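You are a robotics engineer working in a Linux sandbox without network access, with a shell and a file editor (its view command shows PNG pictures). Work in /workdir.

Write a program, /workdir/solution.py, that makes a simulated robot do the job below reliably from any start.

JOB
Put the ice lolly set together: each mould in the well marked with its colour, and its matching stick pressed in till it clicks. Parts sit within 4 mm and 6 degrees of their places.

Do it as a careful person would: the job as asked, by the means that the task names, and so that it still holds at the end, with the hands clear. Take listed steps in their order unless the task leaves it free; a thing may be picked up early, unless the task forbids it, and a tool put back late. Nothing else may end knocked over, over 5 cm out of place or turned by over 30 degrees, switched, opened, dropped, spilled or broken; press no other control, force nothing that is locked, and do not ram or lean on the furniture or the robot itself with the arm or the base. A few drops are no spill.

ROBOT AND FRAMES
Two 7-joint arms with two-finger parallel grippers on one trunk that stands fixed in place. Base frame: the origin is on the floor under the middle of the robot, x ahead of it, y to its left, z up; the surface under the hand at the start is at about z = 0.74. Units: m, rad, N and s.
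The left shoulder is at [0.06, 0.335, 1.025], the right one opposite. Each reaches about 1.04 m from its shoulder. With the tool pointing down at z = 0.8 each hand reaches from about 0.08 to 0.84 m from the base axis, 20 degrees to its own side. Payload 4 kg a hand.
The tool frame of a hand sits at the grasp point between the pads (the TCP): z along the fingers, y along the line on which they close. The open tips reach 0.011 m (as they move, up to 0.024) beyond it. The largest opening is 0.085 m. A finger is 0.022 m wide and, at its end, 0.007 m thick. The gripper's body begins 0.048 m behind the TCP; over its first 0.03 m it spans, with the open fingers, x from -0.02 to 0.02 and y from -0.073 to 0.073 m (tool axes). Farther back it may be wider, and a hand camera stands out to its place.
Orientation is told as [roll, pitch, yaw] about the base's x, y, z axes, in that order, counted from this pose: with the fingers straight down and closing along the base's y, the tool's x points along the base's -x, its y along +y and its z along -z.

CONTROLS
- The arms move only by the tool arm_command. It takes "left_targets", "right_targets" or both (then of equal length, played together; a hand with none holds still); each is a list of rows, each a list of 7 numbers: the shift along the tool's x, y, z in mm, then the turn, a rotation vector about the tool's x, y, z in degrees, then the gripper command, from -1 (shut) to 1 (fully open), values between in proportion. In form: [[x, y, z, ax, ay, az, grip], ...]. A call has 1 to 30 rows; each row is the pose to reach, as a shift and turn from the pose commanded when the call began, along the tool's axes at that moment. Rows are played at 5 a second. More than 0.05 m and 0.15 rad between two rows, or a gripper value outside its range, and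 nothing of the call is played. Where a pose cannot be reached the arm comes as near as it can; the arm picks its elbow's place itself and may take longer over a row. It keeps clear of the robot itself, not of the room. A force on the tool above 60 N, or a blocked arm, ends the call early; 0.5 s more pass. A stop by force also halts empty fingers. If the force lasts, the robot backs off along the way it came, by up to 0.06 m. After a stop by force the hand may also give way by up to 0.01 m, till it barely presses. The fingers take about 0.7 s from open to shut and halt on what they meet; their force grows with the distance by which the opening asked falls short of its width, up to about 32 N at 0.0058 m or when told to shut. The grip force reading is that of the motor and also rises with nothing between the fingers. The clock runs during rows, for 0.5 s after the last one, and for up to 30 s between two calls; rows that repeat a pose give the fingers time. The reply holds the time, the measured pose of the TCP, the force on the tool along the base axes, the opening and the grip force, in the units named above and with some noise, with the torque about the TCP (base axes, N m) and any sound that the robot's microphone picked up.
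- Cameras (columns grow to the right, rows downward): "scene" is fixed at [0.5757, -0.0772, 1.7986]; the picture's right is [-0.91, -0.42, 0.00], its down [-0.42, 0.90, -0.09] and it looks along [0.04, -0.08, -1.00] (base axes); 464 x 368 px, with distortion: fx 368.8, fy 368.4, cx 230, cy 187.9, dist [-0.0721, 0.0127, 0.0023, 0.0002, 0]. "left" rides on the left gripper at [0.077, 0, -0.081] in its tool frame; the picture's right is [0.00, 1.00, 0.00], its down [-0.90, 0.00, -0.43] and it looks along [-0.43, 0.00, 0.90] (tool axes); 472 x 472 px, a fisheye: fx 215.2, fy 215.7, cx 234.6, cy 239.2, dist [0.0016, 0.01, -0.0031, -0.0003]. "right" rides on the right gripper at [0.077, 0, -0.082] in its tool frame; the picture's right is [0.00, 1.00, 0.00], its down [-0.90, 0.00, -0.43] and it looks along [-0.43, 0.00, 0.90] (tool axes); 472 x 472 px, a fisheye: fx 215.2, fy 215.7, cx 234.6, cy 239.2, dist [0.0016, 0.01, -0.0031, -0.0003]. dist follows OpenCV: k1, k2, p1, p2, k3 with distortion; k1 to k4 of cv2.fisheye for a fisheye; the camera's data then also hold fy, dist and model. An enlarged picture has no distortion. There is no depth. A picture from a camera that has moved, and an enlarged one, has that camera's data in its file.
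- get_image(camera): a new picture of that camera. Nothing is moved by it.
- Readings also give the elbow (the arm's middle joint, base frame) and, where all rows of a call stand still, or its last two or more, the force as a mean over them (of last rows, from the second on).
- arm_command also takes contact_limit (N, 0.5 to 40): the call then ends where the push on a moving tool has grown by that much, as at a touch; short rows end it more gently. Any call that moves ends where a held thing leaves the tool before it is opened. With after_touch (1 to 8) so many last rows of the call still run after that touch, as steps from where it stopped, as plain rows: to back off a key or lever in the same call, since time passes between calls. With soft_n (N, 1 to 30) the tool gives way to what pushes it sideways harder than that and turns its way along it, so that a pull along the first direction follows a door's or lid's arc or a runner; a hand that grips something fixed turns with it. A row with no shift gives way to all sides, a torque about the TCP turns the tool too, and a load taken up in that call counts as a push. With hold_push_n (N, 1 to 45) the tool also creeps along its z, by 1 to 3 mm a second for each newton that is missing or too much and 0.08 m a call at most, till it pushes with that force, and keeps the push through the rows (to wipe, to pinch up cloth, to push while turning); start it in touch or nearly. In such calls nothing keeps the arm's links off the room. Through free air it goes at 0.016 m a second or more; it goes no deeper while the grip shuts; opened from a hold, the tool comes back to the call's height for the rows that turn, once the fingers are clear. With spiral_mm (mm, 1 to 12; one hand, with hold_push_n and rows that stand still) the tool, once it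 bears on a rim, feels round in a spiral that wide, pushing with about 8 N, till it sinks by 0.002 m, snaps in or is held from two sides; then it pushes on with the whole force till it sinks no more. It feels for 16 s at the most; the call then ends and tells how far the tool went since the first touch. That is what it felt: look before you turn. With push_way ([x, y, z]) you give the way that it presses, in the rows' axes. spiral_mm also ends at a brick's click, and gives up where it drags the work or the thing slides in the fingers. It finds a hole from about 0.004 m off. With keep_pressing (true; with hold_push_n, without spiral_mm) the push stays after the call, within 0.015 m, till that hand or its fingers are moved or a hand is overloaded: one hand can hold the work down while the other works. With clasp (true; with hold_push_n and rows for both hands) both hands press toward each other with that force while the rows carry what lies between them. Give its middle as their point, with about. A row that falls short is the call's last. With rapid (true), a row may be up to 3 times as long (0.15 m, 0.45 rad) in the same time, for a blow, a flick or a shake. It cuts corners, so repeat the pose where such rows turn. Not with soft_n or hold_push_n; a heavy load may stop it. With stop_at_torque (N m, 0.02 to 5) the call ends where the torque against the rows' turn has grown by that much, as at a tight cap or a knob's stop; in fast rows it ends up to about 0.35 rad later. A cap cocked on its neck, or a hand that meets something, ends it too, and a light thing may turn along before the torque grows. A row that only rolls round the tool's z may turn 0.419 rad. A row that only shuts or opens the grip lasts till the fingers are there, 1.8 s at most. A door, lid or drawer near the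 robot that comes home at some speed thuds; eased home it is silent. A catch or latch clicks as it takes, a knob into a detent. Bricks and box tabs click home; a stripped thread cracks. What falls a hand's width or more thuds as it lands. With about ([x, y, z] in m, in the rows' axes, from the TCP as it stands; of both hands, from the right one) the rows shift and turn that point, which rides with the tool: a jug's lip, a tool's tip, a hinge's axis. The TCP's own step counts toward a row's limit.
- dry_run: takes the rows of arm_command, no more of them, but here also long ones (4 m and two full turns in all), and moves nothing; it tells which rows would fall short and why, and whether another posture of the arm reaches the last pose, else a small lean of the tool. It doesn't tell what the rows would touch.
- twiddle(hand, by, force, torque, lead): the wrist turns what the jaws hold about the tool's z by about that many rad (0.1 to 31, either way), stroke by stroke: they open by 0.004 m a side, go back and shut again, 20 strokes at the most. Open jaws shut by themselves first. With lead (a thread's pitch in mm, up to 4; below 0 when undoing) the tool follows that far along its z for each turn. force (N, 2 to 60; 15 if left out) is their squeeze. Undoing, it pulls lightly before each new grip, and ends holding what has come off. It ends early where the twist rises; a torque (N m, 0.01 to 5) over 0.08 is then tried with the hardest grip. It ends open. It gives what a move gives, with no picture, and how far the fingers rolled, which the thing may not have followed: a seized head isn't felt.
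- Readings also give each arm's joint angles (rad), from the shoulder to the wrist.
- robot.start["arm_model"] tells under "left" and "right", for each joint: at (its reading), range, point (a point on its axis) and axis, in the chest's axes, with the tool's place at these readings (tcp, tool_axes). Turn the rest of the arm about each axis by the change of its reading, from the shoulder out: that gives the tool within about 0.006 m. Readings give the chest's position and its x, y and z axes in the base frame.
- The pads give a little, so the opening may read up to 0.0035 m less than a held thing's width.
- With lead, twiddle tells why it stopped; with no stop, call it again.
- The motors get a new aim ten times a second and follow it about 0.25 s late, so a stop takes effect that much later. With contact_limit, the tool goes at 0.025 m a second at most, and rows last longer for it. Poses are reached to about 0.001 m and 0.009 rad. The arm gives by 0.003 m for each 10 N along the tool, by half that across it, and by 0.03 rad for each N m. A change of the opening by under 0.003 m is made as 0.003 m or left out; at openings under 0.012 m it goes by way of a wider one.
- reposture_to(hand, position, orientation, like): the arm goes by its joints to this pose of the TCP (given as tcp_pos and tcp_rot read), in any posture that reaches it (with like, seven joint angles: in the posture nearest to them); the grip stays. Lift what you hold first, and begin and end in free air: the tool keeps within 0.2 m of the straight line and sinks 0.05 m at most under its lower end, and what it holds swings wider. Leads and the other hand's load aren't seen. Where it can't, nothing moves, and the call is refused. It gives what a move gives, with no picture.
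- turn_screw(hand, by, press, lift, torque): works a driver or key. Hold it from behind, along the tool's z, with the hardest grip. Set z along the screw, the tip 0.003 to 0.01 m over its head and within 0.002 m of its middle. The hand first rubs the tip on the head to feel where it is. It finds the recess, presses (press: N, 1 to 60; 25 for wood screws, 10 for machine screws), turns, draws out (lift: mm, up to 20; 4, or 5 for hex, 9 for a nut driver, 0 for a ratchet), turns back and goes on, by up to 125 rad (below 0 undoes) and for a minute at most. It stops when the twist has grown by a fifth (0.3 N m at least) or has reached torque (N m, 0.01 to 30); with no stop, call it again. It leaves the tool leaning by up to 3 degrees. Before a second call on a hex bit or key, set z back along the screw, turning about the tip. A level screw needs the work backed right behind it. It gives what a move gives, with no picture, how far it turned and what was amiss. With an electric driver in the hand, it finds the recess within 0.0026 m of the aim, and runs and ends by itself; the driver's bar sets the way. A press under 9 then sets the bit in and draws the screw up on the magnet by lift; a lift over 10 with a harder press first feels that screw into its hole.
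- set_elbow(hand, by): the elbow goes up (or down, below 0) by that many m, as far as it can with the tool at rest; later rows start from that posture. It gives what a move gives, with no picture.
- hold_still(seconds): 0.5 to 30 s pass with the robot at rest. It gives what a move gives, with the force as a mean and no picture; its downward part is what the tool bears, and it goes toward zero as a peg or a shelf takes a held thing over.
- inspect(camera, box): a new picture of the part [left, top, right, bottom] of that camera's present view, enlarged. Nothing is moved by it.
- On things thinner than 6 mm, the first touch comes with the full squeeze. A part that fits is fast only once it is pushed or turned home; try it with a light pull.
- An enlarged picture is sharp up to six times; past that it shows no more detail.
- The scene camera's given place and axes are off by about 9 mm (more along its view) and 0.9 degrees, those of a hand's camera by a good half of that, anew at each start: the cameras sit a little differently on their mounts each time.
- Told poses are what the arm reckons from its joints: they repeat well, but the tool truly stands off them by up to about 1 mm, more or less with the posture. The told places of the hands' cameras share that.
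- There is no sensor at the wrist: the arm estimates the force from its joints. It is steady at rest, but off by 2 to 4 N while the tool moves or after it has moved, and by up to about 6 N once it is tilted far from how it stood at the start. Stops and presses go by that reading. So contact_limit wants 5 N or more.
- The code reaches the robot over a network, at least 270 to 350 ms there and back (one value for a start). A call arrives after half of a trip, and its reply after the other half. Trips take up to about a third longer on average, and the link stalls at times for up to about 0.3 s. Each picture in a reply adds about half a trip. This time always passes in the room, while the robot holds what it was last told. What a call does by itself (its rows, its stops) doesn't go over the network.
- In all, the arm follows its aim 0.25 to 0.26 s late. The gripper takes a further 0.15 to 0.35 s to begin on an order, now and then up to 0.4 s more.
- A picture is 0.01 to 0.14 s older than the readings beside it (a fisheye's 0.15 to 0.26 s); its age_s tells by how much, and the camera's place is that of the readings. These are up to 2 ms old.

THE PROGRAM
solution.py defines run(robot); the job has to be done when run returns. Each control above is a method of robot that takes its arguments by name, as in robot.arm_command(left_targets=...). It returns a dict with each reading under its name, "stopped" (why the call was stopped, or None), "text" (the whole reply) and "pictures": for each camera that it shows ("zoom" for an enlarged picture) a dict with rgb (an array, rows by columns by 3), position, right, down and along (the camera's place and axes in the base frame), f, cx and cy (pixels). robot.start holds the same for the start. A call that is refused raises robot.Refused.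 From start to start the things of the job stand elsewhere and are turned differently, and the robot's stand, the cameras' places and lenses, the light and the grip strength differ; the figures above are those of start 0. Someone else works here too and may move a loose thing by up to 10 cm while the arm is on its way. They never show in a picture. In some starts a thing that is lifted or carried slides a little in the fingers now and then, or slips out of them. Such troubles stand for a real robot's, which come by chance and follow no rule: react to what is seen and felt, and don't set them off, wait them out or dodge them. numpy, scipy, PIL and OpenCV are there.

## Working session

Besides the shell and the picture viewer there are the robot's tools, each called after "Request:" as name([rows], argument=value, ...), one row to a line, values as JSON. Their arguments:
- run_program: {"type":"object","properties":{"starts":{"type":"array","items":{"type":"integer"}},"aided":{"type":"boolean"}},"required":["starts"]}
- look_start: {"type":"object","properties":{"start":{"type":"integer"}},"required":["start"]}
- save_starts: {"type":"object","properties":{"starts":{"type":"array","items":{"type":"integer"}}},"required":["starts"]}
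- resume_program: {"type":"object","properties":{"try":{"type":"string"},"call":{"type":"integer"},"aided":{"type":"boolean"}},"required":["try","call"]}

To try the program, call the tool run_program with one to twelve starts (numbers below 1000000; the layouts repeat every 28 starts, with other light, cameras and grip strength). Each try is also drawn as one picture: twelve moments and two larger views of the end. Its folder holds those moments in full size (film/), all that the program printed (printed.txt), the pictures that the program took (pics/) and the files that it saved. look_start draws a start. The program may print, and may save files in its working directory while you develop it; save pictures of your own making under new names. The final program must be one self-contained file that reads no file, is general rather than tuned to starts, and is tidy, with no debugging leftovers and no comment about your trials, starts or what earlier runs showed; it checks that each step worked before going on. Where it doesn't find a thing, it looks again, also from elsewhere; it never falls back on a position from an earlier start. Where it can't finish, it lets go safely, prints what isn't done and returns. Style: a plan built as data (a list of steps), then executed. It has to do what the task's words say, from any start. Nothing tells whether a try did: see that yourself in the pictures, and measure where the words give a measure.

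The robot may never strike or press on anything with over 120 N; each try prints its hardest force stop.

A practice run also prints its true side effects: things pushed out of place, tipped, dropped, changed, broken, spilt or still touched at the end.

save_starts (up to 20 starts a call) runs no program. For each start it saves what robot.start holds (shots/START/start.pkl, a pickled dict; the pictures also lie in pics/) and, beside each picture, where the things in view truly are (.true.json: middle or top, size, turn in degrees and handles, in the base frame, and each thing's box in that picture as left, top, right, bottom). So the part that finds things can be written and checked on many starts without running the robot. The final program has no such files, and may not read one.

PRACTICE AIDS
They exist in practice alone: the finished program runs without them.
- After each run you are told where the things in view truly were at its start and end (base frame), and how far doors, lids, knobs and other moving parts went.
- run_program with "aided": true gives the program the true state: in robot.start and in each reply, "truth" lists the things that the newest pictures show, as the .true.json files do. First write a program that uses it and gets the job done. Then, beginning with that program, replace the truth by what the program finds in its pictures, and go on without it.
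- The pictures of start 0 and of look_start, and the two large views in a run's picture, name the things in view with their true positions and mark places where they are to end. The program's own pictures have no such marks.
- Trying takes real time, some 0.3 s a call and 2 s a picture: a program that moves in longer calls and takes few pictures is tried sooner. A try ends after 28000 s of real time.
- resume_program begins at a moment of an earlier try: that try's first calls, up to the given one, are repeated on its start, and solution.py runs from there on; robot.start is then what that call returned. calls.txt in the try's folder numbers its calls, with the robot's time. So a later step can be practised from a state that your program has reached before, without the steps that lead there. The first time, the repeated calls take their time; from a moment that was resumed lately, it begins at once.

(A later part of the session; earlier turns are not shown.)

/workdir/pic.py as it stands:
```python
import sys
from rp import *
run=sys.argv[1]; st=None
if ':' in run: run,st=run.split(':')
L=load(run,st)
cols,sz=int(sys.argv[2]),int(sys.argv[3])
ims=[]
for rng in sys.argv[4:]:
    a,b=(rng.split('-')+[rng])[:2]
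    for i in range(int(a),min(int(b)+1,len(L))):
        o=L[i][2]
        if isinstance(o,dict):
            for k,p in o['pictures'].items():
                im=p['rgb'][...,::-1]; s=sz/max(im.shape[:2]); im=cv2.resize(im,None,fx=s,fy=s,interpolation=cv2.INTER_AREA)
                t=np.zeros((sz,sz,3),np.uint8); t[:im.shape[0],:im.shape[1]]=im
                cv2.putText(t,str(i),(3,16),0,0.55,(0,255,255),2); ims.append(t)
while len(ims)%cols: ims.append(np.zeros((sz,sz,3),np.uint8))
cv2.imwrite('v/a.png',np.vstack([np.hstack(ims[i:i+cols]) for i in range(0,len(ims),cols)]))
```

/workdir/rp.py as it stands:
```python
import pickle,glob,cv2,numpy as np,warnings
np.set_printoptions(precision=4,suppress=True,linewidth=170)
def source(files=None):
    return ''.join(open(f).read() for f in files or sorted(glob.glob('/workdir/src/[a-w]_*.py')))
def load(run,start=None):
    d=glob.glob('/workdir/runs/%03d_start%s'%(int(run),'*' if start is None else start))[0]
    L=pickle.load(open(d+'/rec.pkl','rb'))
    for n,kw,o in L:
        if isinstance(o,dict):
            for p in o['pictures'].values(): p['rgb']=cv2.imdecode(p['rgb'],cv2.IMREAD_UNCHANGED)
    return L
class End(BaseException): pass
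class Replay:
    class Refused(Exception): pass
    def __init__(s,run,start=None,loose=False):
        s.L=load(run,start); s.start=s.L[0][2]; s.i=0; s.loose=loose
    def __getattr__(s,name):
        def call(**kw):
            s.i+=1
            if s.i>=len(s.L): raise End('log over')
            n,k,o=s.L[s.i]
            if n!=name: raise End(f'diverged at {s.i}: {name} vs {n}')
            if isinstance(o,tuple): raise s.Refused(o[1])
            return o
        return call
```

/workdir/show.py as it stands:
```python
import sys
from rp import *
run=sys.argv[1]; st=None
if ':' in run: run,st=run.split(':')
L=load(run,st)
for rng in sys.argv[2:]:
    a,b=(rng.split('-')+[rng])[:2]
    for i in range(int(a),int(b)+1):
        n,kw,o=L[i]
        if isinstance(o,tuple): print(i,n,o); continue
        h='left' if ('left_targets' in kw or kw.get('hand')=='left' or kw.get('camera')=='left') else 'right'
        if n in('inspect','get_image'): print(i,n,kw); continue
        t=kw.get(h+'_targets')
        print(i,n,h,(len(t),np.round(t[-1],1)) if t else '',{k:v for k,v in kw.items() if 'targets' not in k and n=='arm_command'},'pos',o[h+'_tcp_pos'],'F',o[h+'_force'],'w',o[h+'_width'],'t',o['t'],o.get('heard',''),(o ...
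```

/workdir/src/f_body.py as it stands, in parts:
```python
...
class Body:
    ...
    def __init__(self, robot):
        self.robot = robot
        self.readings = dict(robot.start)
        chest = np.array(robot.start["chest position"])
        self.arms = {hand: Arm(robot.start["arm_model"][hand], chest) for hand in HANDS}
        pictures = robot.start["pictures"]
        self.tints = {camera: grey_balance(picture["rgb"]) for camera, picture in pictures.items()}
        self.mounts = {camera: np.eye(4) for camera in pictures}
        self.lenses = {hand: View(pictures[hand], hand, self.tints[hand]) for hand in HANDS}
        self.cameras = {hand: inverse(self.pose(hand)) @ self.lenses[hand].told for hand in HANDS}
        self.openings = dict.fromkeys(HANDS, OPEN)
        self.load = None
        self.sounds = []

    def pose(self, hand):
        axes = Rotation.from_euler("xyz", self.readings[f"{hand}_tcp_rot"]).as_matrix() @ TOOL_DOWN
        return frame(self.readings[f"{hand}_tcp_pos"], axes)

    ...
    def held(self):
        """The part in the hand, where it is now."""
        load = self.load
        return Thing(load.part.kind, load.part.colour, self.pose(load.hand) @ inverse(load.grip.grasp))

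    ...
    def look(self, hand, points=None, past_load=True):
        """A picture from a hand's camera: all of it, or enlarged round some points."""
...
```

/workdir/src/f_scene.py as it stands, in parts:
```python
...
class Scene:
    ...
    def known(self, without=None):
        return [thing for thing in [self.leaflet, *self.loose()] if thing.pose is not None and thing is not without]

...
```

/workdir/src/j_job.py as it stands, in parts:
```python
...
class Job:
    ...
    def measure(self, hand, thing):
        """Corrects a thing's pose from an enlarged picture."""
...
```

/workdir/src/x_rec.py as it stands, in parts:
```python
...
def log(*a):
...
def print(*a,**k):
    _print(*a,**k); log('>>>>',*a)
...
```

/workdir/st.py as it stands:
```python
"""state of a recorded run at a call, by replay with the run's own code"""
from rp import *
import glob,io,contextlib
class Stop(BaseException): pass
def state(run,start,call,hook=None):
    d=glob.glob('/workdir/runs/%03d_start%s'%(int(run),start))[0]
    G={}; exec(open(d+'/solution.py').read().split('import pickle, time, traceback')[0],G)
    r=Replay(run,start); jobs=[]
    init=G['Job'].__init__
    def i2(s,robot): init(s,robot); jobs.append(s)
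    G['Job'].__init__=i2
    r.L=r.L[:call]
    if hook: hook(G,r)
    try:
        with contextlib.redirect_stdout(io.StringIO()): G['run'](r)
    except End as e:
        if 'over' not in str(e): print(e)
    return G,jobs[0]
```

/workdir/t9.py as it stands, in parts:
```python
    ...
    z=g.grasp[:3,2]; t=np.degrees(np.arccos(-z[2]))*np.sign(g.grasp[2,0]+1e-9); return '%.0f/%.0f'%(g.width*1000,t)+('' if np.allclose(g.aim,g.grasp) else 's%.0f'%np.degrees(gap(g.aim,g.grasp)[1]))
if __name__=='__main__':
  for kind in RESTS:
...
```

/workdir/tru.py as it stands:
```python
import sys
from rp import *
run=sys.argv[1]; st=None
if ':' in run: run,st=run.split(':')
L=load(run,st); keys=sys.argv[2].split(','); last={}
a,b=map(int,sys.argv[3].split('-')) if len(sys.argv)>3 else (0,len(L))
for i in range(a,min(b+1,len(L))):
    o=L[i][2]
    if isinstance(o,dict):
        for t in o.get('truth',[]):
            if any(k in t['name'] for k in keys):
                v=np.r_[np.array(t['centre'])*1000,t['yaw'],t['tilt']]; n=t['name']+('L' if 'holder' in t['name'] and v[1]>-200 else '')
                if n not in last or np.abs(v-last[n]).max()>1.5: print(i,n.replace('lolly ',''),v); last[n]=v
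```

```bash
cd /workdir
awk '/MOVE red stick/{f=1} f' runs/014_start1/log.txt | cut -c1-125 | head -48
```

```text
[593] MOVE red stick False right 28/-75 seat [ 0.513 -0.077] 3.5199 1299.8000
[602] glide right True 29 [-0.78  0.14 -0.95 -0.03  0.39  0.23 -0.36]
[607] measure red stick seen 0.31 agree 0.97 bare 0.00 d [0.1 0.2 0.9] r [-0.9 -0.6 -0.1]
[609] measure red stick seen 0.31 agree 0.99 bare 0.00 d [-0.   0.1 -0. ] r [ 0.  -0.1  0. ]
[612] grip 0.0281 0.0280 [0.0003 0.0089] None
[614] in hand red stick seen 0.31 agree 0.88 bare 0.00 d [ 0.1 -0.1 -0.5] r [ 0.6  0.3 -0.7]
[614] MOVE red stick True right 28/-75 seat [ 0.513 -0.077] 3.5199 1350.5000
[622] in hand red stick seen 0.30 agree 0.93 bare 0.00 d [ 0.5 -0.5  0.7] r [ 0.1 -0.1 -0.2]
[623] measure red mould seen 0.13 agree 1.00 bare 0.00 d [ 3.2 -0.4 -1.5] r [-0.1 -0.8  0.4]
[625] in hand red stick seen 0.30 agree 0.91 bare 0.00 d [0.1 0.4 0.4] r [ 0.  -0.1  0.3]
[626] measure red mould seen 0.14 agree 1.00 bare 0.00 d [0.4 0.2 0.3] r [ 0.1 -0.1 -0. ]
[629] lower 6.7 [-0.7, -1.8, 1.4] True 
[630] lower 5.9 [0.0, -3.0, 1.3] True 
[632] lower 0.5 [-0.2, -2.4, 3.8] False 
[636] measure red stick seen 0.16 agree 0.97 bare 0.01 d [-7.  -0.3  0.4] r [-1.7  2.5  0.5]
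[636] MOVE red stick False right 28/-30 seat [ 0.516 -0.077] 0.2836 1397.9000
[641] measure red stick seen 0.15 agree 0.99 bare 0.00 d [-0.3  0.2  0.4] r [ 0.1  0.1 -0.8]
[643] measure red stick seen 0.16 agree 0.99 bare 0.00 d [ 0.3 -0.1 -0.2] r [ 0.1 -0.1  0.1]
[646] grip 0.0277 0.0280 [0.0009 0.0014] None
[649] lower 2.0 [-0.3, -0.6, 1.5] True 
[650] lower 1.7 [-0.5, -0.9, 2.6] True 
[652] lower -0.3 [-1.0, -2.2, 3.8] False 
[656] measure red stick seen 0.15 agree 0.99 bare 0.00 d [-4.9 -1.9  1.2] r [-1.1  1.8 -2.6]
[656] MOVE red stick False right 28/-30 seat [ 0.516 -0.077] 0.0721 1434.6000
[660] measure red stick seen 0.15 agree 0.99 bare 0.00 d [-0.3  0.2  0.3] r [-0.  -0.  -0.1]
[662] measure red stick seen 0.15 agree 0.99 bare 0.00 d [ 0.3 -0.  -0.2] r [ 0.  -0.1  0.1]
[665] grip 0.0277 0.0280 [0.0006 0.005 ] None
[668] lower 1.2 [-1.3, -0.2, 2.2] True 
[669] lower 0.9 [-1.4, -0.7, 2.4] True 
[671] lower 0.1 [-1.1, -0.7, 2.7] False 
[675] measure red stick seen 0.15 agree 1.00 bare 0.00 d [-4.9 -0.6  0.8] r [-0.5  2.2 -0.3]
[675] MOVE red stick False right 28/-30 seat [ 0.516 -0.077] 0.0770 1466.8000
[679] measure red stick seen 0.15 agree 0.99 bare 0.00 d [-0.1 -0.   0.1] r [-0.   0.  -0.1]
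[681] measure red stick seen 0.15 agree 1.00 bare 0.00 d [-0.  -0.4 -0.2] r [ 0.1 -0.3  0. ]
[684] grip 0.0277 0.0280 [0.0008 0.0116] None
[687] lower 1.7 [-0.6, -0.5, 1.4] True 
[689] lower 1.3 [0.0, -0.6, 2.7] False 
[691] lower -0.8 [-0.7, -1.1, 2.7] False 
[695] measure red stick seen 0.15 agree 1.00 bare 0.00 d [-4.7 -1.3  1.7] r [-0.9  2.3 -0.2]
[695] MOVE red stick False right 28/-30 seat [ 0.516 -0.077] 0.0774 1500.0000
[699] measure red stick seen 0.15 agree 0.99 bare 0.00 d [-0.2  0.1 -0.1] r [-0.  -0.  -0.1]
[701] measure red stick seen 0.15 agree 0.99 bare 0.00 d [ 0.1 -0.6  0.1] r [ 0.  -0.2 -0.1]
[704] grip 0.0277 0.0280 [0.0008 0.0047] None
[707] lower 1.6 [0.0, -1.1, 2.8] True 
[708] lower 1.5 [0.3, -0.5, 3.1] True 
[710] lower -0.3 [0.1, -1.1, 3.7] False 
[714] measure red stick seen 0.15 agree 1.00 bare 0.00 d [-5.3 -1.5  1.2] r [-0.5  2.4  0.1]
[714] MOVE red stick False right 28/-30 seat [ 0.516 -0.077] 0.0795 1531.8000
```

```bash
cd /workdir && cat > ins.py <<'EOF'
"""true line-up error at each stick insertion"""
import sys,re
from rp import *
for d in sorted(sum([glob.glob('runs/%03d_start*'%int(r)) for r in sys.argv[1:]],[])):
    L=pickle.load(open(d+'/rec.pkl','rb')); lines=open(d+'/log.txt').read().split('\n'); out=[]; cur=None; last=None
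    for l in lines:
        m=re.match(r'\[(\d+)\] MOVE (\w+) stick (\w+) (\w+) (\S+) (\w+)',l)
        if m: cur=m.groups(); last=None
        elif 'MOVE' in l: cur=None
        m=re.match(r'\[(\d+)\] measure \w+ mould',l)
        if m and cur: last=int(m.group(1))
        m=re.match(r'\[(\d+)\] lower (\S+)',l)
        if m and cur and last and cur[5]=='seat':
            i=int(m.group(1)); T={t['name']:t for t in L[last+1][2].get('truth',[])}
            s,mo=T.get(cur[1]+' lolly stick'),T.get(cur[1]+' lolly mould'); last=None
            if s and mo:
                a=np.radians(mo['yaw']); e=(np.array(s['centre'])-mo['centre'])[:2]*1000
                out.append('%s%s %+.0f,%+.0f y%.0f t%d%s'%(cur[3][0],cur[4],e[0]*np.cos(a)+e[1]*np.sin(a),-e[0]*np.sin(a)+e[1]*np.cos(a),(s['yaw']-mo['yaw']+90)%180-90,s['tilt'],'' if 'snap' in l else ' NO@'+m.group(2)))
    print(d[5:],' | '.join(out))
EOF
python3 ins.py 12 13 14; python3 tru.py 14:1 red,stand 620-660
```

```text
012_start0 l28/-50 +0,-0 y1 t1 | l28/-50 -1,+0 y1 t0 | r28/-58 +0,-0 y-1 t0 | l28/-50 -1,-0 y0 t2 | l28/-50 +0,-0 y0 t1 | l28/-50 -0,+1 y0 t1
012_start3 r28/-50 +0,-1 y0 t0 | r12/-30 -1,+0 y0 t1 | r28/-44 +0,+1 y0 t0 | r28/-50 +0,+0 y0 t2 | r28/-58 +0,+0 y1 t0
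013_start3 r12/-30 +1,+0 y0 t1 | r28/-50 +0,-1 y0 t1 | r28/-50 -0,+1 y1 t0 | r12/-30 -1,-1 y0 t1 | r12/-30 -1,-0 y1 t0 | r28/-50 +1,+1 y1 t0
014_start1 l28/-50 -0,-1 y1 t0 | l28/-50 -1,+1 y0 t0 | l28/-50 +0,+0 y0 t0 | l28/-50 -0,-1 y-1 t1 | l28/-50 -0,-2 y-1 t0 | r28/-75 +0,+2 y1 t1 NO@6.7
014_start11 l28/-58 +0,-0 y0 t1 | l28/-50 -1,+1 y0 t0 | r28/-30 +1,+1 y1 t0 | l28/-50 +0,-1 y0 t1 | l28/-50 +0,+0 y-1 t1 | l28/-50 -1,-0 y0 t1
014_start2 l28/75 -0,-1 y-1 t1 | r28/-50 -1,+1 y1 t1 | r28/-50 -0,+0 y1 t1 | l28/-50 -0,-1 y1 t0 | l28/-50 -0,-1 y-1 t1 | l28/-50 +0,+0 y0 t1
014_start4 l28/-50 -0,+0 y1 t1 | l28/-58 -0,+0 y1 t1 | r12/-30 +4,+1 y1 t3 NO@5.5
014_start5 l28/-50 +0,+0 y0 t0 | l28/-50 +0,-2 y0 t1 | r28/-75 +0,-3 y0 t1 | l28/-58 +0,-1 y0 t0 | r28/-58 -1,-0 y0 t1 | r28/-50 -1,-0 y0 t1
014_start7 l28/-50 +0,+0 y0 t0 | l28/-50 +1,+1 y1 t1 | l28/-50 +0,+1 y1 t1 | l28/-50 +0,+1 y0 t1 | l28/-50 -0,-1 y0 t0 | r28/-50 +0,+1 y0 t2
620 stand [ 544. -151.  760.  -89.    0.]
620 red mould [513. -77. 786. -89.   0.]
620 red stick [512. -77. 931.  91.   0.]
624 red stick [515. -76. 903.  92.   1.]
628 red stick [516. -77. 860.  92.   1.]
629 red stick [516. -77. 825.  91.   2.]
634 red stick [512. -77. 820.  91.   1.]
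647 red mould [512. -76. 794. -89.   0.]
647 red stick [512. -77. 827.  91.   1.]
648 stand [ 546. -150.  760.  -90.    0.]
648 red mould [516. -77. 794. -88.   1.]
648 red stick [516. -78. 827.  92.   1.]
649 red mould [515. -76. 787. -88.   0.]
649 red stick [515. -76. 819.  92.   1.]
651 red mould [516. -75. 786. -89.   2.]
651 red stick [517. -76. 819.  91.   2.]
653 red mould [516. -75. 786. -90.   0.]
653 red stick [515. -76. 819.  89.   1.]
```

```bash
cd /workdir && awk '/MOVE green stick/{f=1} f' runs/014_start4/log.txt | cut -c1-125 | head -22; python3 pic.py 14:1 4 300 622 623 636; cp v/a.png v/b.png; grep -n "not to be seen" runs/014_start4/log.txt | head -8 | cut -c1-60
```

```text
[402] MOVE green stick False right 28/-106 table [ 0.44 -0.26] 10.9980 854.2000
[412] measure green stick seen 0.29 agree 0.98 bare 0.00 d [ 0.2  0.6 -0.1] r [-0.4 -0.2 -0.2]
[414] measure green stick seen 0.31 agree 0.96 bare 0.00 d [-0.1  0.   0.2] r [ 0.3 -0.1 -0.1]
[417] grip 0.0281 0.0280 [0.0002 0.006 ] None
[419] in hand green stick seen 0.29 agree 0.92 bare 0.00 d [0.1 0.7 0.1] r [-0.  -0.5  0.9]
[419] MOVE green stick True right 28/-106 table [ 0.44 -0.26] 10.9980 896.4000
[427] in hand green stick seen 0.29 agree 0.92 bare 0.00 d [0.9 0.9 0.1] r [ 0.  0. -0.]
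[430] lower 0.2 [1.8, 0.4, 2.9] True 
[433] MOVE green stick False left 28/-44 rim [ 0.802 -0.191] 6.9553 923.7000
[443] measure green stick seen 0.30 agree 0.89 bare 0.00 d [ 0.4 -0.9 -0.5] r [ 0.  -0.2  0.3]
[445] measure green stick seen 0.30 agree 0.92 bare 0.00 d [ 0.5 -0.  -0.5] r [-0.2 -0.2 -0. ]
[448] grip 0.0281 0.0280 [0.0009 0.005 ] None
[450] in hand green stick seen 0.30 agree 0.83 bare 0.04 d [-0.1 -0.1  0.5] r [ 0.  -0.2 -0.2]
[450] MOVE green stick True left 28/-44 rim [ 0.802 -0.191] 6.9553 965.9000
[456] in hand green stick seen 0.30 agree 0.81 bare 0.00 d [-0.1  0.4 -0.4] r [-0.  -0.   0.4]
[457] measure green mould seen 0.12 agree 0.95 bare 0.03 d [ 0.8 -1.4  0.1] r [ 0.1 -0.2  0.9]
[459] in hand green stick seen 0.30 agree 0.84 bare 0.00 d [ 0.1  0.2 -0.2] r [-0.  0. -0.]
[460] measure green mould seen 0.12 agree 0.95 bare 0.05 d [ 0.3  0.1 -0.1] r [ 0.1 -0.1  0.2]
[464] lower 2.3 [-0.5, -1.0, 3.4] False 
[468] measure green stick seen 0.18 agree 0.89 bare 0.00 d [-0.1  0.6 -1. ] r [-0.3  1.   0.6]
[468] MOVE green stick False right 12/-30 seat [ 0.795 -0.193] 1.2414 998.8000
[480] measure green stick seen 0.12 agree 0.97 bare 0.00 d [-0.9  0.4  0.5] r [ 0.1  0.2 -0.4]
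161:[527] >>>> seat stick green: the green mould is not to b
164:[547] >>>> seat stick green: the green mould is not to b
167:[567] >>>> seat stick green: the green mould is not to b
170:[587] >>>> seat stick green: the green mould is not to b
173:[593] >>>> seat stick yellow: the yellow mould is not to
176:[611] >>>> seat stick yellow: the yellow mould is not to
182:[648] >>>> seat stick yellow: the yellow mould is not to
185:[654] >>>> seat stick orange: the orange mould is not to
```

```bash
cd /workdir && python3 show.py 14:1 628-635 647-653 | cut -c1-175; python3 - <<'EOF'
from rp import *
for st in (1,4):
    L=pickle.load(open('runs/014_start%d/rec.pkl'%st,'rb')); print([(i,o['heard']) for i,(n,k,o) in enumerate(L) if isinstance(o,dict) and o.get('heard')])
EOF
sed -n 140,166p runs/014_start4/log.txt | cut -c1-118; python3 tru.py 14:4 green 484-530
```

```text
628 arm_command right (4, array([41.3,  0.7, 11.4, -0. , -0.1,  0.1, -1. ])) {'contact_limit': 7} pos [0.495, -0.0772, 0.8955] F [0.0, -2.1, -0.1] w 0.0281 t 1379.2  
629 arm_command right (28, array([49.5,  0.3, 12.7, -0.1,  0.4,  0.1, -1. ])) {'contact_limit': 14} pos [0.4952, -0.0768, 0.8605] F [-0.7, -1.8, 1.4] w 0.0281 t 1384.8  stoppe
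630 arm_command right (13, array([21. , -0.3,  4.9, -0.1,  0.4,  0.1, -1. ])) {'contact_limit': 26} pos [0.4949, -0.0765, 0.8597] F [0.0, -3.0, 1.3] w 0.0281 t 1387.5  stopped
631 arm_command right (16, array([26.5, -0.8,  5.9, -0.1,  2. , -0.5, -1. ])) {'contact_limit': 40} pos [0.4968, -0.0765, 0.8538] F [-4.5, -3.3, 38.9] w 0.0269 t 1391.5  
632 arm_command right (2, array([-21.1,   0.6,  -3.4,   0.1,  -2.9,   0.6,  -1. ])) {} pos [0.4969, -0.0765, 0.8543] F [-0.2, -2.4, 3.8] w 0.0269 t 1392.8  
633 arm_command right (1, array([ 0. ,  0. ,  0. ,  0. ,  0. ,  0. , -0.1])) {} pos [0.4968, -0.0765, 0.854] F [-0.4, -2.4, 3.2] w 0.0394 t 1394.3  
634 arm_command right (6, array([  0. ,   0. , -45. ,   0. ,   0. ,   0. ,  -0.1])) {} pos [0.4536, -0.0778, 0.8633] F [0.6, -2.2, 0.2] w 0.0394 t 1396.3 snap 
635 arm_command right (4, array([-29.4,   0.4, -37.2,   0. ,  -0.1,  -0. ,  -0.1])) {} pos [0.4233, -0.0778, 0.8996] F [-0.8, -1.6, -0.5] w 0.0394 t 1397.9  
647 arm_command right (6, array([-3.6, -0.1, -6.1,  0. ,  0. ,  0. , -1. ])) {} pos [0.5058, -0.0764, 0.8731] F [0.2, -0.8, -0.3] w 0.0277 t 1416.9  
648 arm_command right (4, array([-3.3, -1.1,  1.7, -1. ,  0.1,  0.1, -1. ])) {'contact_limit': 10} pos [0.5099, -0.0776, 0.8735] F [-0.2, -0.2, -0.3] w 0.0277 t 1418.5  
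649 arm_command right (12, array([10.4,  0.1, 16.5, -0.3,  0.1,  0.2, -1. ])) {'contact_limit': 14} pos [0.5094, -0.0764, 0.8654] F [-0.3, -0.6, 1.5] w 0.0277 t 1421.3  stoppe
650 arm_command right (11, array([ 8.7, -1.2, 14.4,  0. ,  0.5,  0. , -1. ])) {'contact_limit': 26} pos [0.5114, -0.0765, 0.8651] F [-0.5, -0.9, 2.6] w 0.0277 t 1424.3  stoppe
651 arm_command right (14, array([13.8, -1.1, 18.4, -0.1,  1.2, -0.2, -1. ])) {'contact_limit': 40} pos [0.5134, -0.0748, 0.8627] F [-2.8, -3.7, 35.2] w 0.0277 t 1427.9  
652 arm_command right (2, array([-13.9,   2.7, -15.6,  -0.8,  -1.9,   0.4,  -1. ])) {} pos [0.5133, -0.0748, 0.8631] F [-1.0, -2.2, 3.8] w 0.0277 t 1429.1  
653 arm_command right (1, array([ 0. ,  0. ,  0. ,  0. ,  0. ,  0. , -0.1])) {} pos [0.514, -0.0747, 0.8619] F [0.6, -1.9, 0.3] w 0.0394 t 1430.8  
[(333, 'snap'), (400, 'snap'), (463, 'snap'), (520, 'snap'), (589, 'snap'), (634, 'snap')]
[(334, 'snap'), (397, 'snap')]
[468] MOVE green stick False right 12/-30 seat [ 0.795 -0.193] 1.2414 998.8000
[480] measure green stick seen 0.12 agree 0.97 bare 0.00 d [-0.9  0.4  0.5] r [ 0.1  0.2 -0.4]
[482] measure green stick seen 0.13 agree 0.98 bare 0.00 d [-0.1 -0.2 -0.3] r [0.1 0.  0. ]
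[485] grip 0.0119 0.0120 [0.001  0.0045] None
[487] in hand green stick seen 0.16 agree 0.84 bare 0.00 d [-0.2 -1.9 -0.1] r [-1.4  0.8  0.3]
[487] MOVE green stick True right 12/-30 seat [ 0.795 -0.193] 1.2414 1044.6000
[494] in hand green stick seen 0.21 agree 0.82 bare 0.02 d [ 1.3  0.9 -0.4] r [-0.1 -1.9 -0.1]
[495] measure green mould seen 0.13 agree 0.95 bare 0.05 d [-1.1  1.8  0.5] r [-0.2  0.1 -1. ]
[497] in hand green stick seen 0.20 agree 0.80 bare 0.03 d [-2.9 -0.7  0.8] r [-0.4  3.8 -0.4]
[498] measure green mould seen 0.12 agree 0.92 bare 0.08 d [ 0.  -0.4  0.3] r [ 0.1  0.2 -0.1]
[501] lower 5.5 [0.0, 0.6, 2.3] True 
[503] lower 5.2 [-0.2, 0.9, 4.1] False 
[505] lower 4.8 [-0.9, 1.4, 4.2] False 
[509] measure green stick seen 0.15 agree 0.95 bare 0.00 d [-3.2  0.6 -0.2] r [-0.1 -5.   0.3]
[509] MOVE green stick False right 12/18 seat [ 0.794 -0.192] 1.8725 1094.1000
[514] measure green stick seen 0.18 agree 0.82 bare 0.00 d [-0.2 -0.3  0.4] r [-0.1 -0.4 -0. ]
[516] measure green stick seen 0.17 agree 0.84 bare 0.00 d [0.2 0.2 2.6] r [ 0.9 -5.9  0.3]
[519] grip 0.0119 0.0120 [0.0003 0.0048] None
[521] in hand green stick seen 0.10 agree 0.98 bare 0.02 d [-0.2  0.5 -2.7] r [ 0.   4.4 -0.7]
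[521] MOVE green stick True right 12/18 seat [ 0.794 -0.192] 1.8725 1117.9000
[526] in hand green stick seen 0.10 agree 1.00 bare 0.00 d [ 0.3 -0.3  0.1] r [-0.3 -0.1  0.7]
[527] >>>> seat stick green: the green mould is not to be seen where it was
[541] MOVE green stick True right 12/22 seat [ 0.793 -0.191] 0.1935 1157.5000
[546] in hand green stick seen 0.11 agree 1.00 bare 0.00 d [-0.  -0.2 -0.7] r [0.2 0.  0.1]
[547] >>>> seat stick green: the green mould is not to be seen where it was
[561] MOVE green stick True right 12/22 seat [ 0.793 -0.191] 0.1939 1202.6000
[566] in hand green stick seen 0.10 agree 0.98 bare 0.00 d [0.2 0.4 0.9] r [-0.2 -0.   0.5]
484 green mould [ 793. -192.  786.    5.    0.]
484 green stick [ 803. -193.  825.   67.    0.]
486 green stick [ 803. -193.  875.   67.    0.]
488 green stick [ 802. -192.  955.   67.    0.]
489 green stick [ 824. -201.  966.  170.   49.]
490 green stick [ 801. -188.  986.  -50.   34.]
491 green stick [ 796. -193. 1007.    6.    2.]
492 green stick [ 797. -193.  927.    6.    2.]
496 green stick [ 794. -192.  903.    5.    1.]
499 green stick [ 797. -192.  903.    6.    3.]
500 green stick [ 798. -192.  859.    6.    4.]
501 green mould [ 793. -192.  787.    5.    2.]
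501 green stick [ 800. -191.  823.    6.    5.]
502 green stick [ 802. -191.  823.    6.    5.]
506 green mould [ 792. -192.  786.    5.    0.]
506 green stick [ 797. -191.  823.    5.    7.]
520 green stick [ 797. -191.  873.    5.    7.]
522 green stick [ 797. -192.  953.    6.    7.]
523 green stick [ 792. -192.  968.    6.    2.]
524 green stick [ 793. -193.  927.    6.    2.]
528 green stick [ 793. -193.  967.    6.    2.]
529 green stick [ 751. -210.  970.   23.   13.]
```

```bash
cd /workdir
for s in 2 5 7 11; do echo == $s; grep -B3 -E ">>>> seat" runs/014_start$s/log.txt | cut -c1-140; done; grep -h -E "False [0-9]+ \[|travel" runs/014_start*/log.txt | cut -c1-80 | head -20
```

```text
== 2
[159] measure blue mould seen 0.14 agree 1.00 bare 0.00 d [ 1.8  1.1 -1.6] r [-0.4 -0.1  0.4]
[159] MOVE green mould False left 26/-25 seat [0.594 0.03 ] 0.7467 412.7000
[172] doubt stand seen 0.25 agree 0.44 bare 0.15 d [-0.2  0.2  0.1] r [-0.  -0.  -0.2] [0.6754114  0.01058954 0.73955778] 0.4520
[172] >>>> seat mould green: the stand is not where it was
== 5
[441] in hand green stick seen 0.08 agree 0.92 bare 0.00 d [ 2.8 -5.1 34. ] r [30.2 26.9  0.5]
[441] MOVE green stick True right 12/-66skew table [0.59 0.19] 3.4907 998.1000
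[447] in hand green stick seen 0.08 agree 0.85 bare 0.00 d [ 1.2  1.1 -4. ] r [ 0.3 -5.2 -0.3]
[448] >>>> seat stick green: the right hand fell short of its aim
[449] >>>> seat stick green: the right hand fell short of its aim
--
[520] lower 6.5 [-1.3, -0.6, 0.2] True 
[523] MOVE green stick False right 28/-50 seat [ 0.654 -0.044] 0.2279 1232.7000
[528] doubt green stick seen 0.30 agree 0.93 bare 0.00 d [-6.5  8.3 -1.7] r [-0.3 -0.2 -0.7] [ 0.38   -0.2     0.7573] 0.2271
[528] >>>> seat stick green: the green stick is not where it was
== 7
[546] in hand orange stick seen 0.04 agree 0.91 bare 0.05 d [-1.2  2.1  1.4] r [-0.1  0.3  0.4]
[546] MOVE orange stick True left 12/-132 table [0.41 0.19] 6.5116 1214.5000
[553] doubt wood holder seen 0.21 agree 0.87 bare 0.00 d [-6.6 -5.1  0.7] r [-0. -0.  1.] [0.69211573 0.33513014 0.73904496] 0.4740
[553] >>>> seat stick orange: the wood holder is not where it was
[630] >>>> seat stick orange: the orange stick slipped out of the fingers
--
[736] measure red stick seen 0.26 agree 0.98 bare 0.00 d [ 0.6  0.9 -0.9] r [ 0.5 -1.4  1.1]
[738] measure red stick seen 0.21 agree 1.00 bare 0.00 d [-0.  -0.1 -0.1] r [ 0.1 -0.4  0.1]
[741] grip 0.0119 0.0120 [0.0004 0.0062] None
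[742] >>>> seat stick red: the red stick slipped out of the fingers
== 11
[491] MOVE orange stick False left 28/-50 seat [0.564 0.037] 0.5476 1057.8000
[494] glide left True 40 [ 0.26 -0.75  1.38  0.02 -0.94 -0.15  1.07]
[499] doubt orange stick seen 0.30 agree 0.93 bare 0.00 d [  1.6 -12.7  -1.7] r [ 0.9 -0.3  5.1] [0.38   0.22   0.7573] 0.2291
[499] >>>> seat stick orange: the orange stick is not where it was
[443] travel 1 1 0.2000 0.0400
[373] travel 1 1 0.1200 0.0400
[512] travel 1 1 0.1200 0.0400
```

```bash
cd /workdir && grep -E "^\[(4[23][0-9])\]" runs/014_start5/log.txt | cut -c1-120; python3 tru.py 14:5 "green lolly stick,holder" 425-475 | head -16; echo; grep -E "^\[(53[0-9]|54[0-5]|72[0-9]|73[0-5])\]" runs/014_start7/log.txt | cut -c1-120;  python3 show.py 14:7 543-545 629-630 741-742| cut -c1-260;  python3 tru.py 14:7 "orange lolly stick" 542-556;python3 tru.py 14:7 "orange lolly stick" 625-640; python3 tru.py 14:7 "red lolly stick" 738-746; grep -E "^\[(4[6-8][0-9])\]" runs/014_start11/log.txt | cut -c1-120; python3 tru.py 14:11 "orange lolly stick" 470-500;  python3 pic.py 14:7 4 300 541 546 738; cp v/a.png v/b.png; python3 pic.py 14:5 4 300 436 441 447; python3 -c "
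import cv2,numpy as np
cv2.imwrite('v/a.png',np.vstack([cv2.imread('v/b.png'),cv2.imread('v/a.png')]))"
```

```text
[422] measure blue stick seen 0.16 agree 0.99 bare 0.00 d [-1.1  0.  -0.5] r [0.2 1.9 0. ]
[422] MOVE green stick False right 12/-106 table [ 0.41 -0.32] 5.5069 948.0000
[434] measure green stick seen 0.30 agree 0.98 bare 0.00 d [0.8 0.1 0.4] r [-0.3 -1.2  0. ]
[436] measure green stick seen 0.17 agree 0.95 bare 0.00 d [-0.2 -0.1  0.2] r [-0.1  0.3  0.1]
[439] grip 0.0121 0.0120 [0.0008 0.0057] None
425 green stick [ 494. -605.  759. -137.   99.]
425 stick holder [ 560. -530.  772.  -90.    0.]
425 stick holderL [533. 345. 772. -95.   0.]
440 green stick [ 493. -605.  810. -137.   99.]
442 green stick [ 493. -606.  930. -137.   99.]
443 green stick [683.  53. 971. -98. 140.]
444 green stick [618. 190. 990. -91. 147.]
445 green stick [618. 191. 791. -91. 147.]
448 green stick [622. 191. 783. -91. 139.]
449 green stick [617. 191. 888. -91. 138.]
450 green stick [617. 191. 927. -91. 138.]
451 green stick [ 605. -451. 1023.  155.  112.]
452 green stick [ 349. -626. 1063.   73.   97.]

[531] measure yellow stick seen 0.16 agree 0.94 bare 0.00 d [-0.8 -0.5 -0.7] r [0.4 0.2 0. ]
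[531] MOVE orange stick False left 12/-132 table [0.41 0.19] 6.5116 1178.9000
[539] measure orange stick seen 0.18 agree 0.78 bare 0.00 d [ 1.4  1.9 -0.7] r [ 2.1 -3.3 -0.7]
[541] measure orange stick seen 0.11 agree 0.65 bare 0.00 d [-0.1  0.1 -0. ] r [ 0.1  0.1 -0.1]
[544] grip 0.0119 0.0120 [0.0003 0.0068] None
[722] measure orange stick seen 0.15 agree 1.00 bare 0.00 d [-1.   0.1 -0.1] r [-0.1  0.7 -0.1]
[722] MOVE red stick False right 12/-80skew table [ 0.38 -0.29] 6.9397 1733.6000
543 arm_command left (4, array([ 0.1, -0.4, 35.2,  0.2,  0.1,  0.1, -0.5])) {'contact_limit': 7} pos [0.7837, 0.3686, 0.7922] F [-0.8, 2.0, 0.8] w 0.0227 t 1209.6  
544 arm_command left (1, array([ 0.,  0.,  0.,  0.,  0.,  0., -1.])) {} pos [0.7833, 0.3694, 0.792] F [0.1, 1.5, -0.8] w 0.0119 t 1211.3  
545 arm_command left (5, array([-21.3,   0.1, -45.2,   0. ,   0. ,   0. ,  -1. ])) {'contact_limit': 15} pos [0.7836, 0.3691, 0.842] F [1.0, 1.6, -3.5] w 0.0119 t 1214.5  
629 arm_command left (25, array([-183. ,  107.9,    5.7,    0.9,    0.6,  117.7,   -1. ])) {} pos [0.5368, 0.2833, 1.0521] F [-0.7, 1.7, 0.0] w 0.0119 t 1475.9  
630 arm_command left (25, array([122. , 199.5,  -4.8,   2.1,   3. , 119.2,  -1. ])) {} pos [0.5137, 0.0785, 1.0416] F [0.6, 3.2, 0.4] w 0.0 t 1480.9 thud stopped in row 22 (left hand): the held thing left the tool; the commanded pose is now the measured one
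741 arm_command right (1, array([ 0.,  0.,  0.,  0.,  0.,  0., -1.])) {} pos [0.7889, -0.5834, 0.7874] F [-1.2, -2.6, 3.1] w 0.0119 t 1783.1  
742 arm_command right (5, array([ 21.7,  -0.1, -45. ,   0. ,   0. ,   0. ,  -1. ])) {'contact_limit': 15} pos [0.7886, -0.5835, 0.8127] F [-0.8, -2.2, 2.0] w 0.0 t 1784.8  stopped in row 2 (right hand): the held thing left the tool; the commanded pose is now t
542 orange stick [809. 323. 760.  30. 106.]
545 orange stick [809. 323. 811.  29. 106.]
547 orange stick [810. 323. 931.  29. 106.]
548 orange stick [541. 152. 953. -90. 132.]
549 orange stick [ 408.  181. 1003.  155.  111.]
550 orange stick [ 405.  182. 1006.  150.  110.]
552 orange stick [405. 182. 806. 150. 110.]
554 orange stick [405. 181. 925. 150. 110.]
555 orange stick [699. 351. 943. 157. 133.]
625 orange stick [ 362.  629. 1025.  107.  138.]
628 orange stick [ 464.  460. 1006.  -12.  146.]
629 orange stick [ 517.  304.  995. -130.  142.]
630 orange stick [362. -52. 779. 131. 100.]
631 orange stick [307. -91. 760. 144. 106.]
738 red stick [ 792. -556.  760.  179.  106.]
741 red stick [ 776. -557.  760. -155.  104.]
742 red stick [ 781. -564.  760. -154.  106.]
[462] lower 0.1 [1.2, 2.2, 2.2] True snap
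[466] measure yellow stick seen 0.16 agree 1.00 bare 0.00 d [-0.2  0.7  0. ] r [-1.1  0.2 -0.2]
[466] MOVE orange stick False left 28/122 table [0.38 0.22] 5.0208 1009.2000
[471] measure orange stick seen 0.32 agree 0.98 bare 0.00 d [-0.8  0.6  1.2] r [ 0.   0.6 -0.1]
[473] measure orange stick seen 0.28 agree 0.87 bare 0.00 d [0.3 0.  0. ] r [ 0.5 -1.3 -0.2]
[476] grip 0.0280 0.0280 [0.0003 0.0066] None
[478] in hand orange stick seen 0.15 agree 0.83 bare 0.03 d [ 0.   0.3 -3. ] r [ -4.1 -16.7  -0.5]
[478] MOVE orange stick True left 28/122 table [0.38 0.22] 5.0208 1032.7000
[485] in hand orange stick seen 0.16 agree 0.85 bare 0.01 d [-0.3  0.2 -0.1] r [-0.3  0.  -0.3]
[488] lower 7.7 [1.8, 1.8, 1.3] True 
470 orange stick [798. 423. 760.  78. 106.]
477 orange stick [798. 423. 810.  78. 106.]
479 orange stick [797. 423. 931.  78. 106.]
480 orange stick [375. 214. 936. 150. 123.]
483 orange stick [376. 213. 816. 150. 123.]
486 orange stick [376. 213. 791. 150. 123.]
487 orange stick [377. 213. 773. 150. 123.]
489 orange stick [378. 200. 760. 155. 106.]
```

View /workdir/v/a.png

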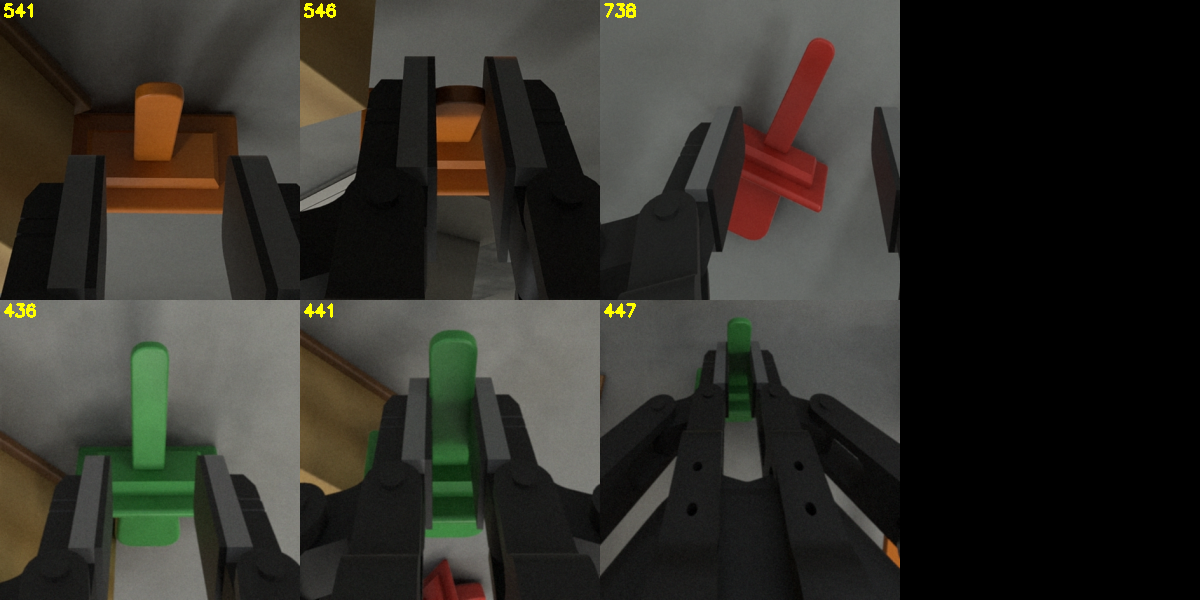

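```bash
cd /workdir
mkdir -p v/set; cat > mkset.py <<'EOF'
import os; os.environ['OPENBLAS_NUM_THREADS']='1'
from st import *
import sys,copy
def run(d):
    rn,st=int(d.split('/')[1][:3]),d.split('start')[1]; cases=[]
    def hook(G,r):
        B,J,S=G['Body'],G['Job'],G['Scene']; look=B.look; last={}
        def look2(s,*a,**k):
            v=look(s,*a,**k); last['v']=v; last['i']=r.i; return v
        B.look=look2
        def snap(job): return [(t.kind,t.colour,t.pose.copy(),t.seated) for t in job.scene.known()]
        def pack(job,kind,thing,pose,things,**k):
            v=last['v']; o=r.L[last['i']][2]; p=list(o['pictures'].values())[0]
            return dict(k,case=kind,run=d[5:],call=last['i'],thing=(thing.kind,thing.colour,pose,thing.seated),things=things,truth=o.get('truth'),
                pic={**p,'rgb':cv2.imencode('.png',p['rgb'])[1]},hand=v.camera,tint=job.body.tints[v.camera],mount=job.body.mounts[v.camera],blinds=v.blinds,tool=job.body.pose(v.camera),
                width=job.body.width(v.camera),cols=job.scene.well_colours,held=None if job.body.load is None else (job.body.load.part.kind,job.body.load.part.colour,job.body.held().pose))
        ml,me,cr=J.measure_load,J.measure,J.check_round
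        first={}
        def ml2(job):
            h=job.body.held(); things=snap(job); load=job.body.load; g0=first.setdefault(id(load),(load,load.grip))[1]
            ok=ml(job); cases.append(pack(job,'load',h,h.pose,things,grasp0=g0.grasp,gwidth=g0.width,after=job.body.held().pose,ok=ok)); return ok
        def me2(job,hand,thing,*a,**k):
            p=thing.pose.copy(); things=snap(job)
            try: return me(job,hand,thing,*a,**k)
            finally: cases.append(pack(job,'measure',thing,p,things,after=thing.pose))
        def cr2(job,hand,point,*a,**k):
            things=snap(job)
            try: return cr(job,hand,point,*a,**k)
            finally: cases.append(pack(job,'round',job.scene.stand,None,things,point=point))
        J.measure_load,J.measure,J.check_round=ml2,me2,cr2
    try: state(rn,st,1000,hook)
    except Exception as e: print(d,repr(e))
    pickle.dump(cases,open('v/set/%s.pkl'%d[5:],'wb')); print(d,len(cases),cases[-1]['call'],flush=True)
if __name__=='__main__':
    from multiprocessing import Pool
    Pool(2).map(run,sorted(sum([glob.glob('runs/%03d_start*'%int(r)) for r in sys.argv[1:]],[])),1)
EOF
time python3 mkset.py 12 13 14
```

```text
runs/012_start0 145 532
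runs/012_start3 186 854
runs/013_start3 174 655
runs/014_start1 190 831
runs/014_start11 139 574
runs/014_start2 127 570
runs/014_start5 147 697
runs/014_start7 152 837
runs/014_start4 208 988
real	3m13.281s
user	6m15.635s
sys	0m6.893s
```

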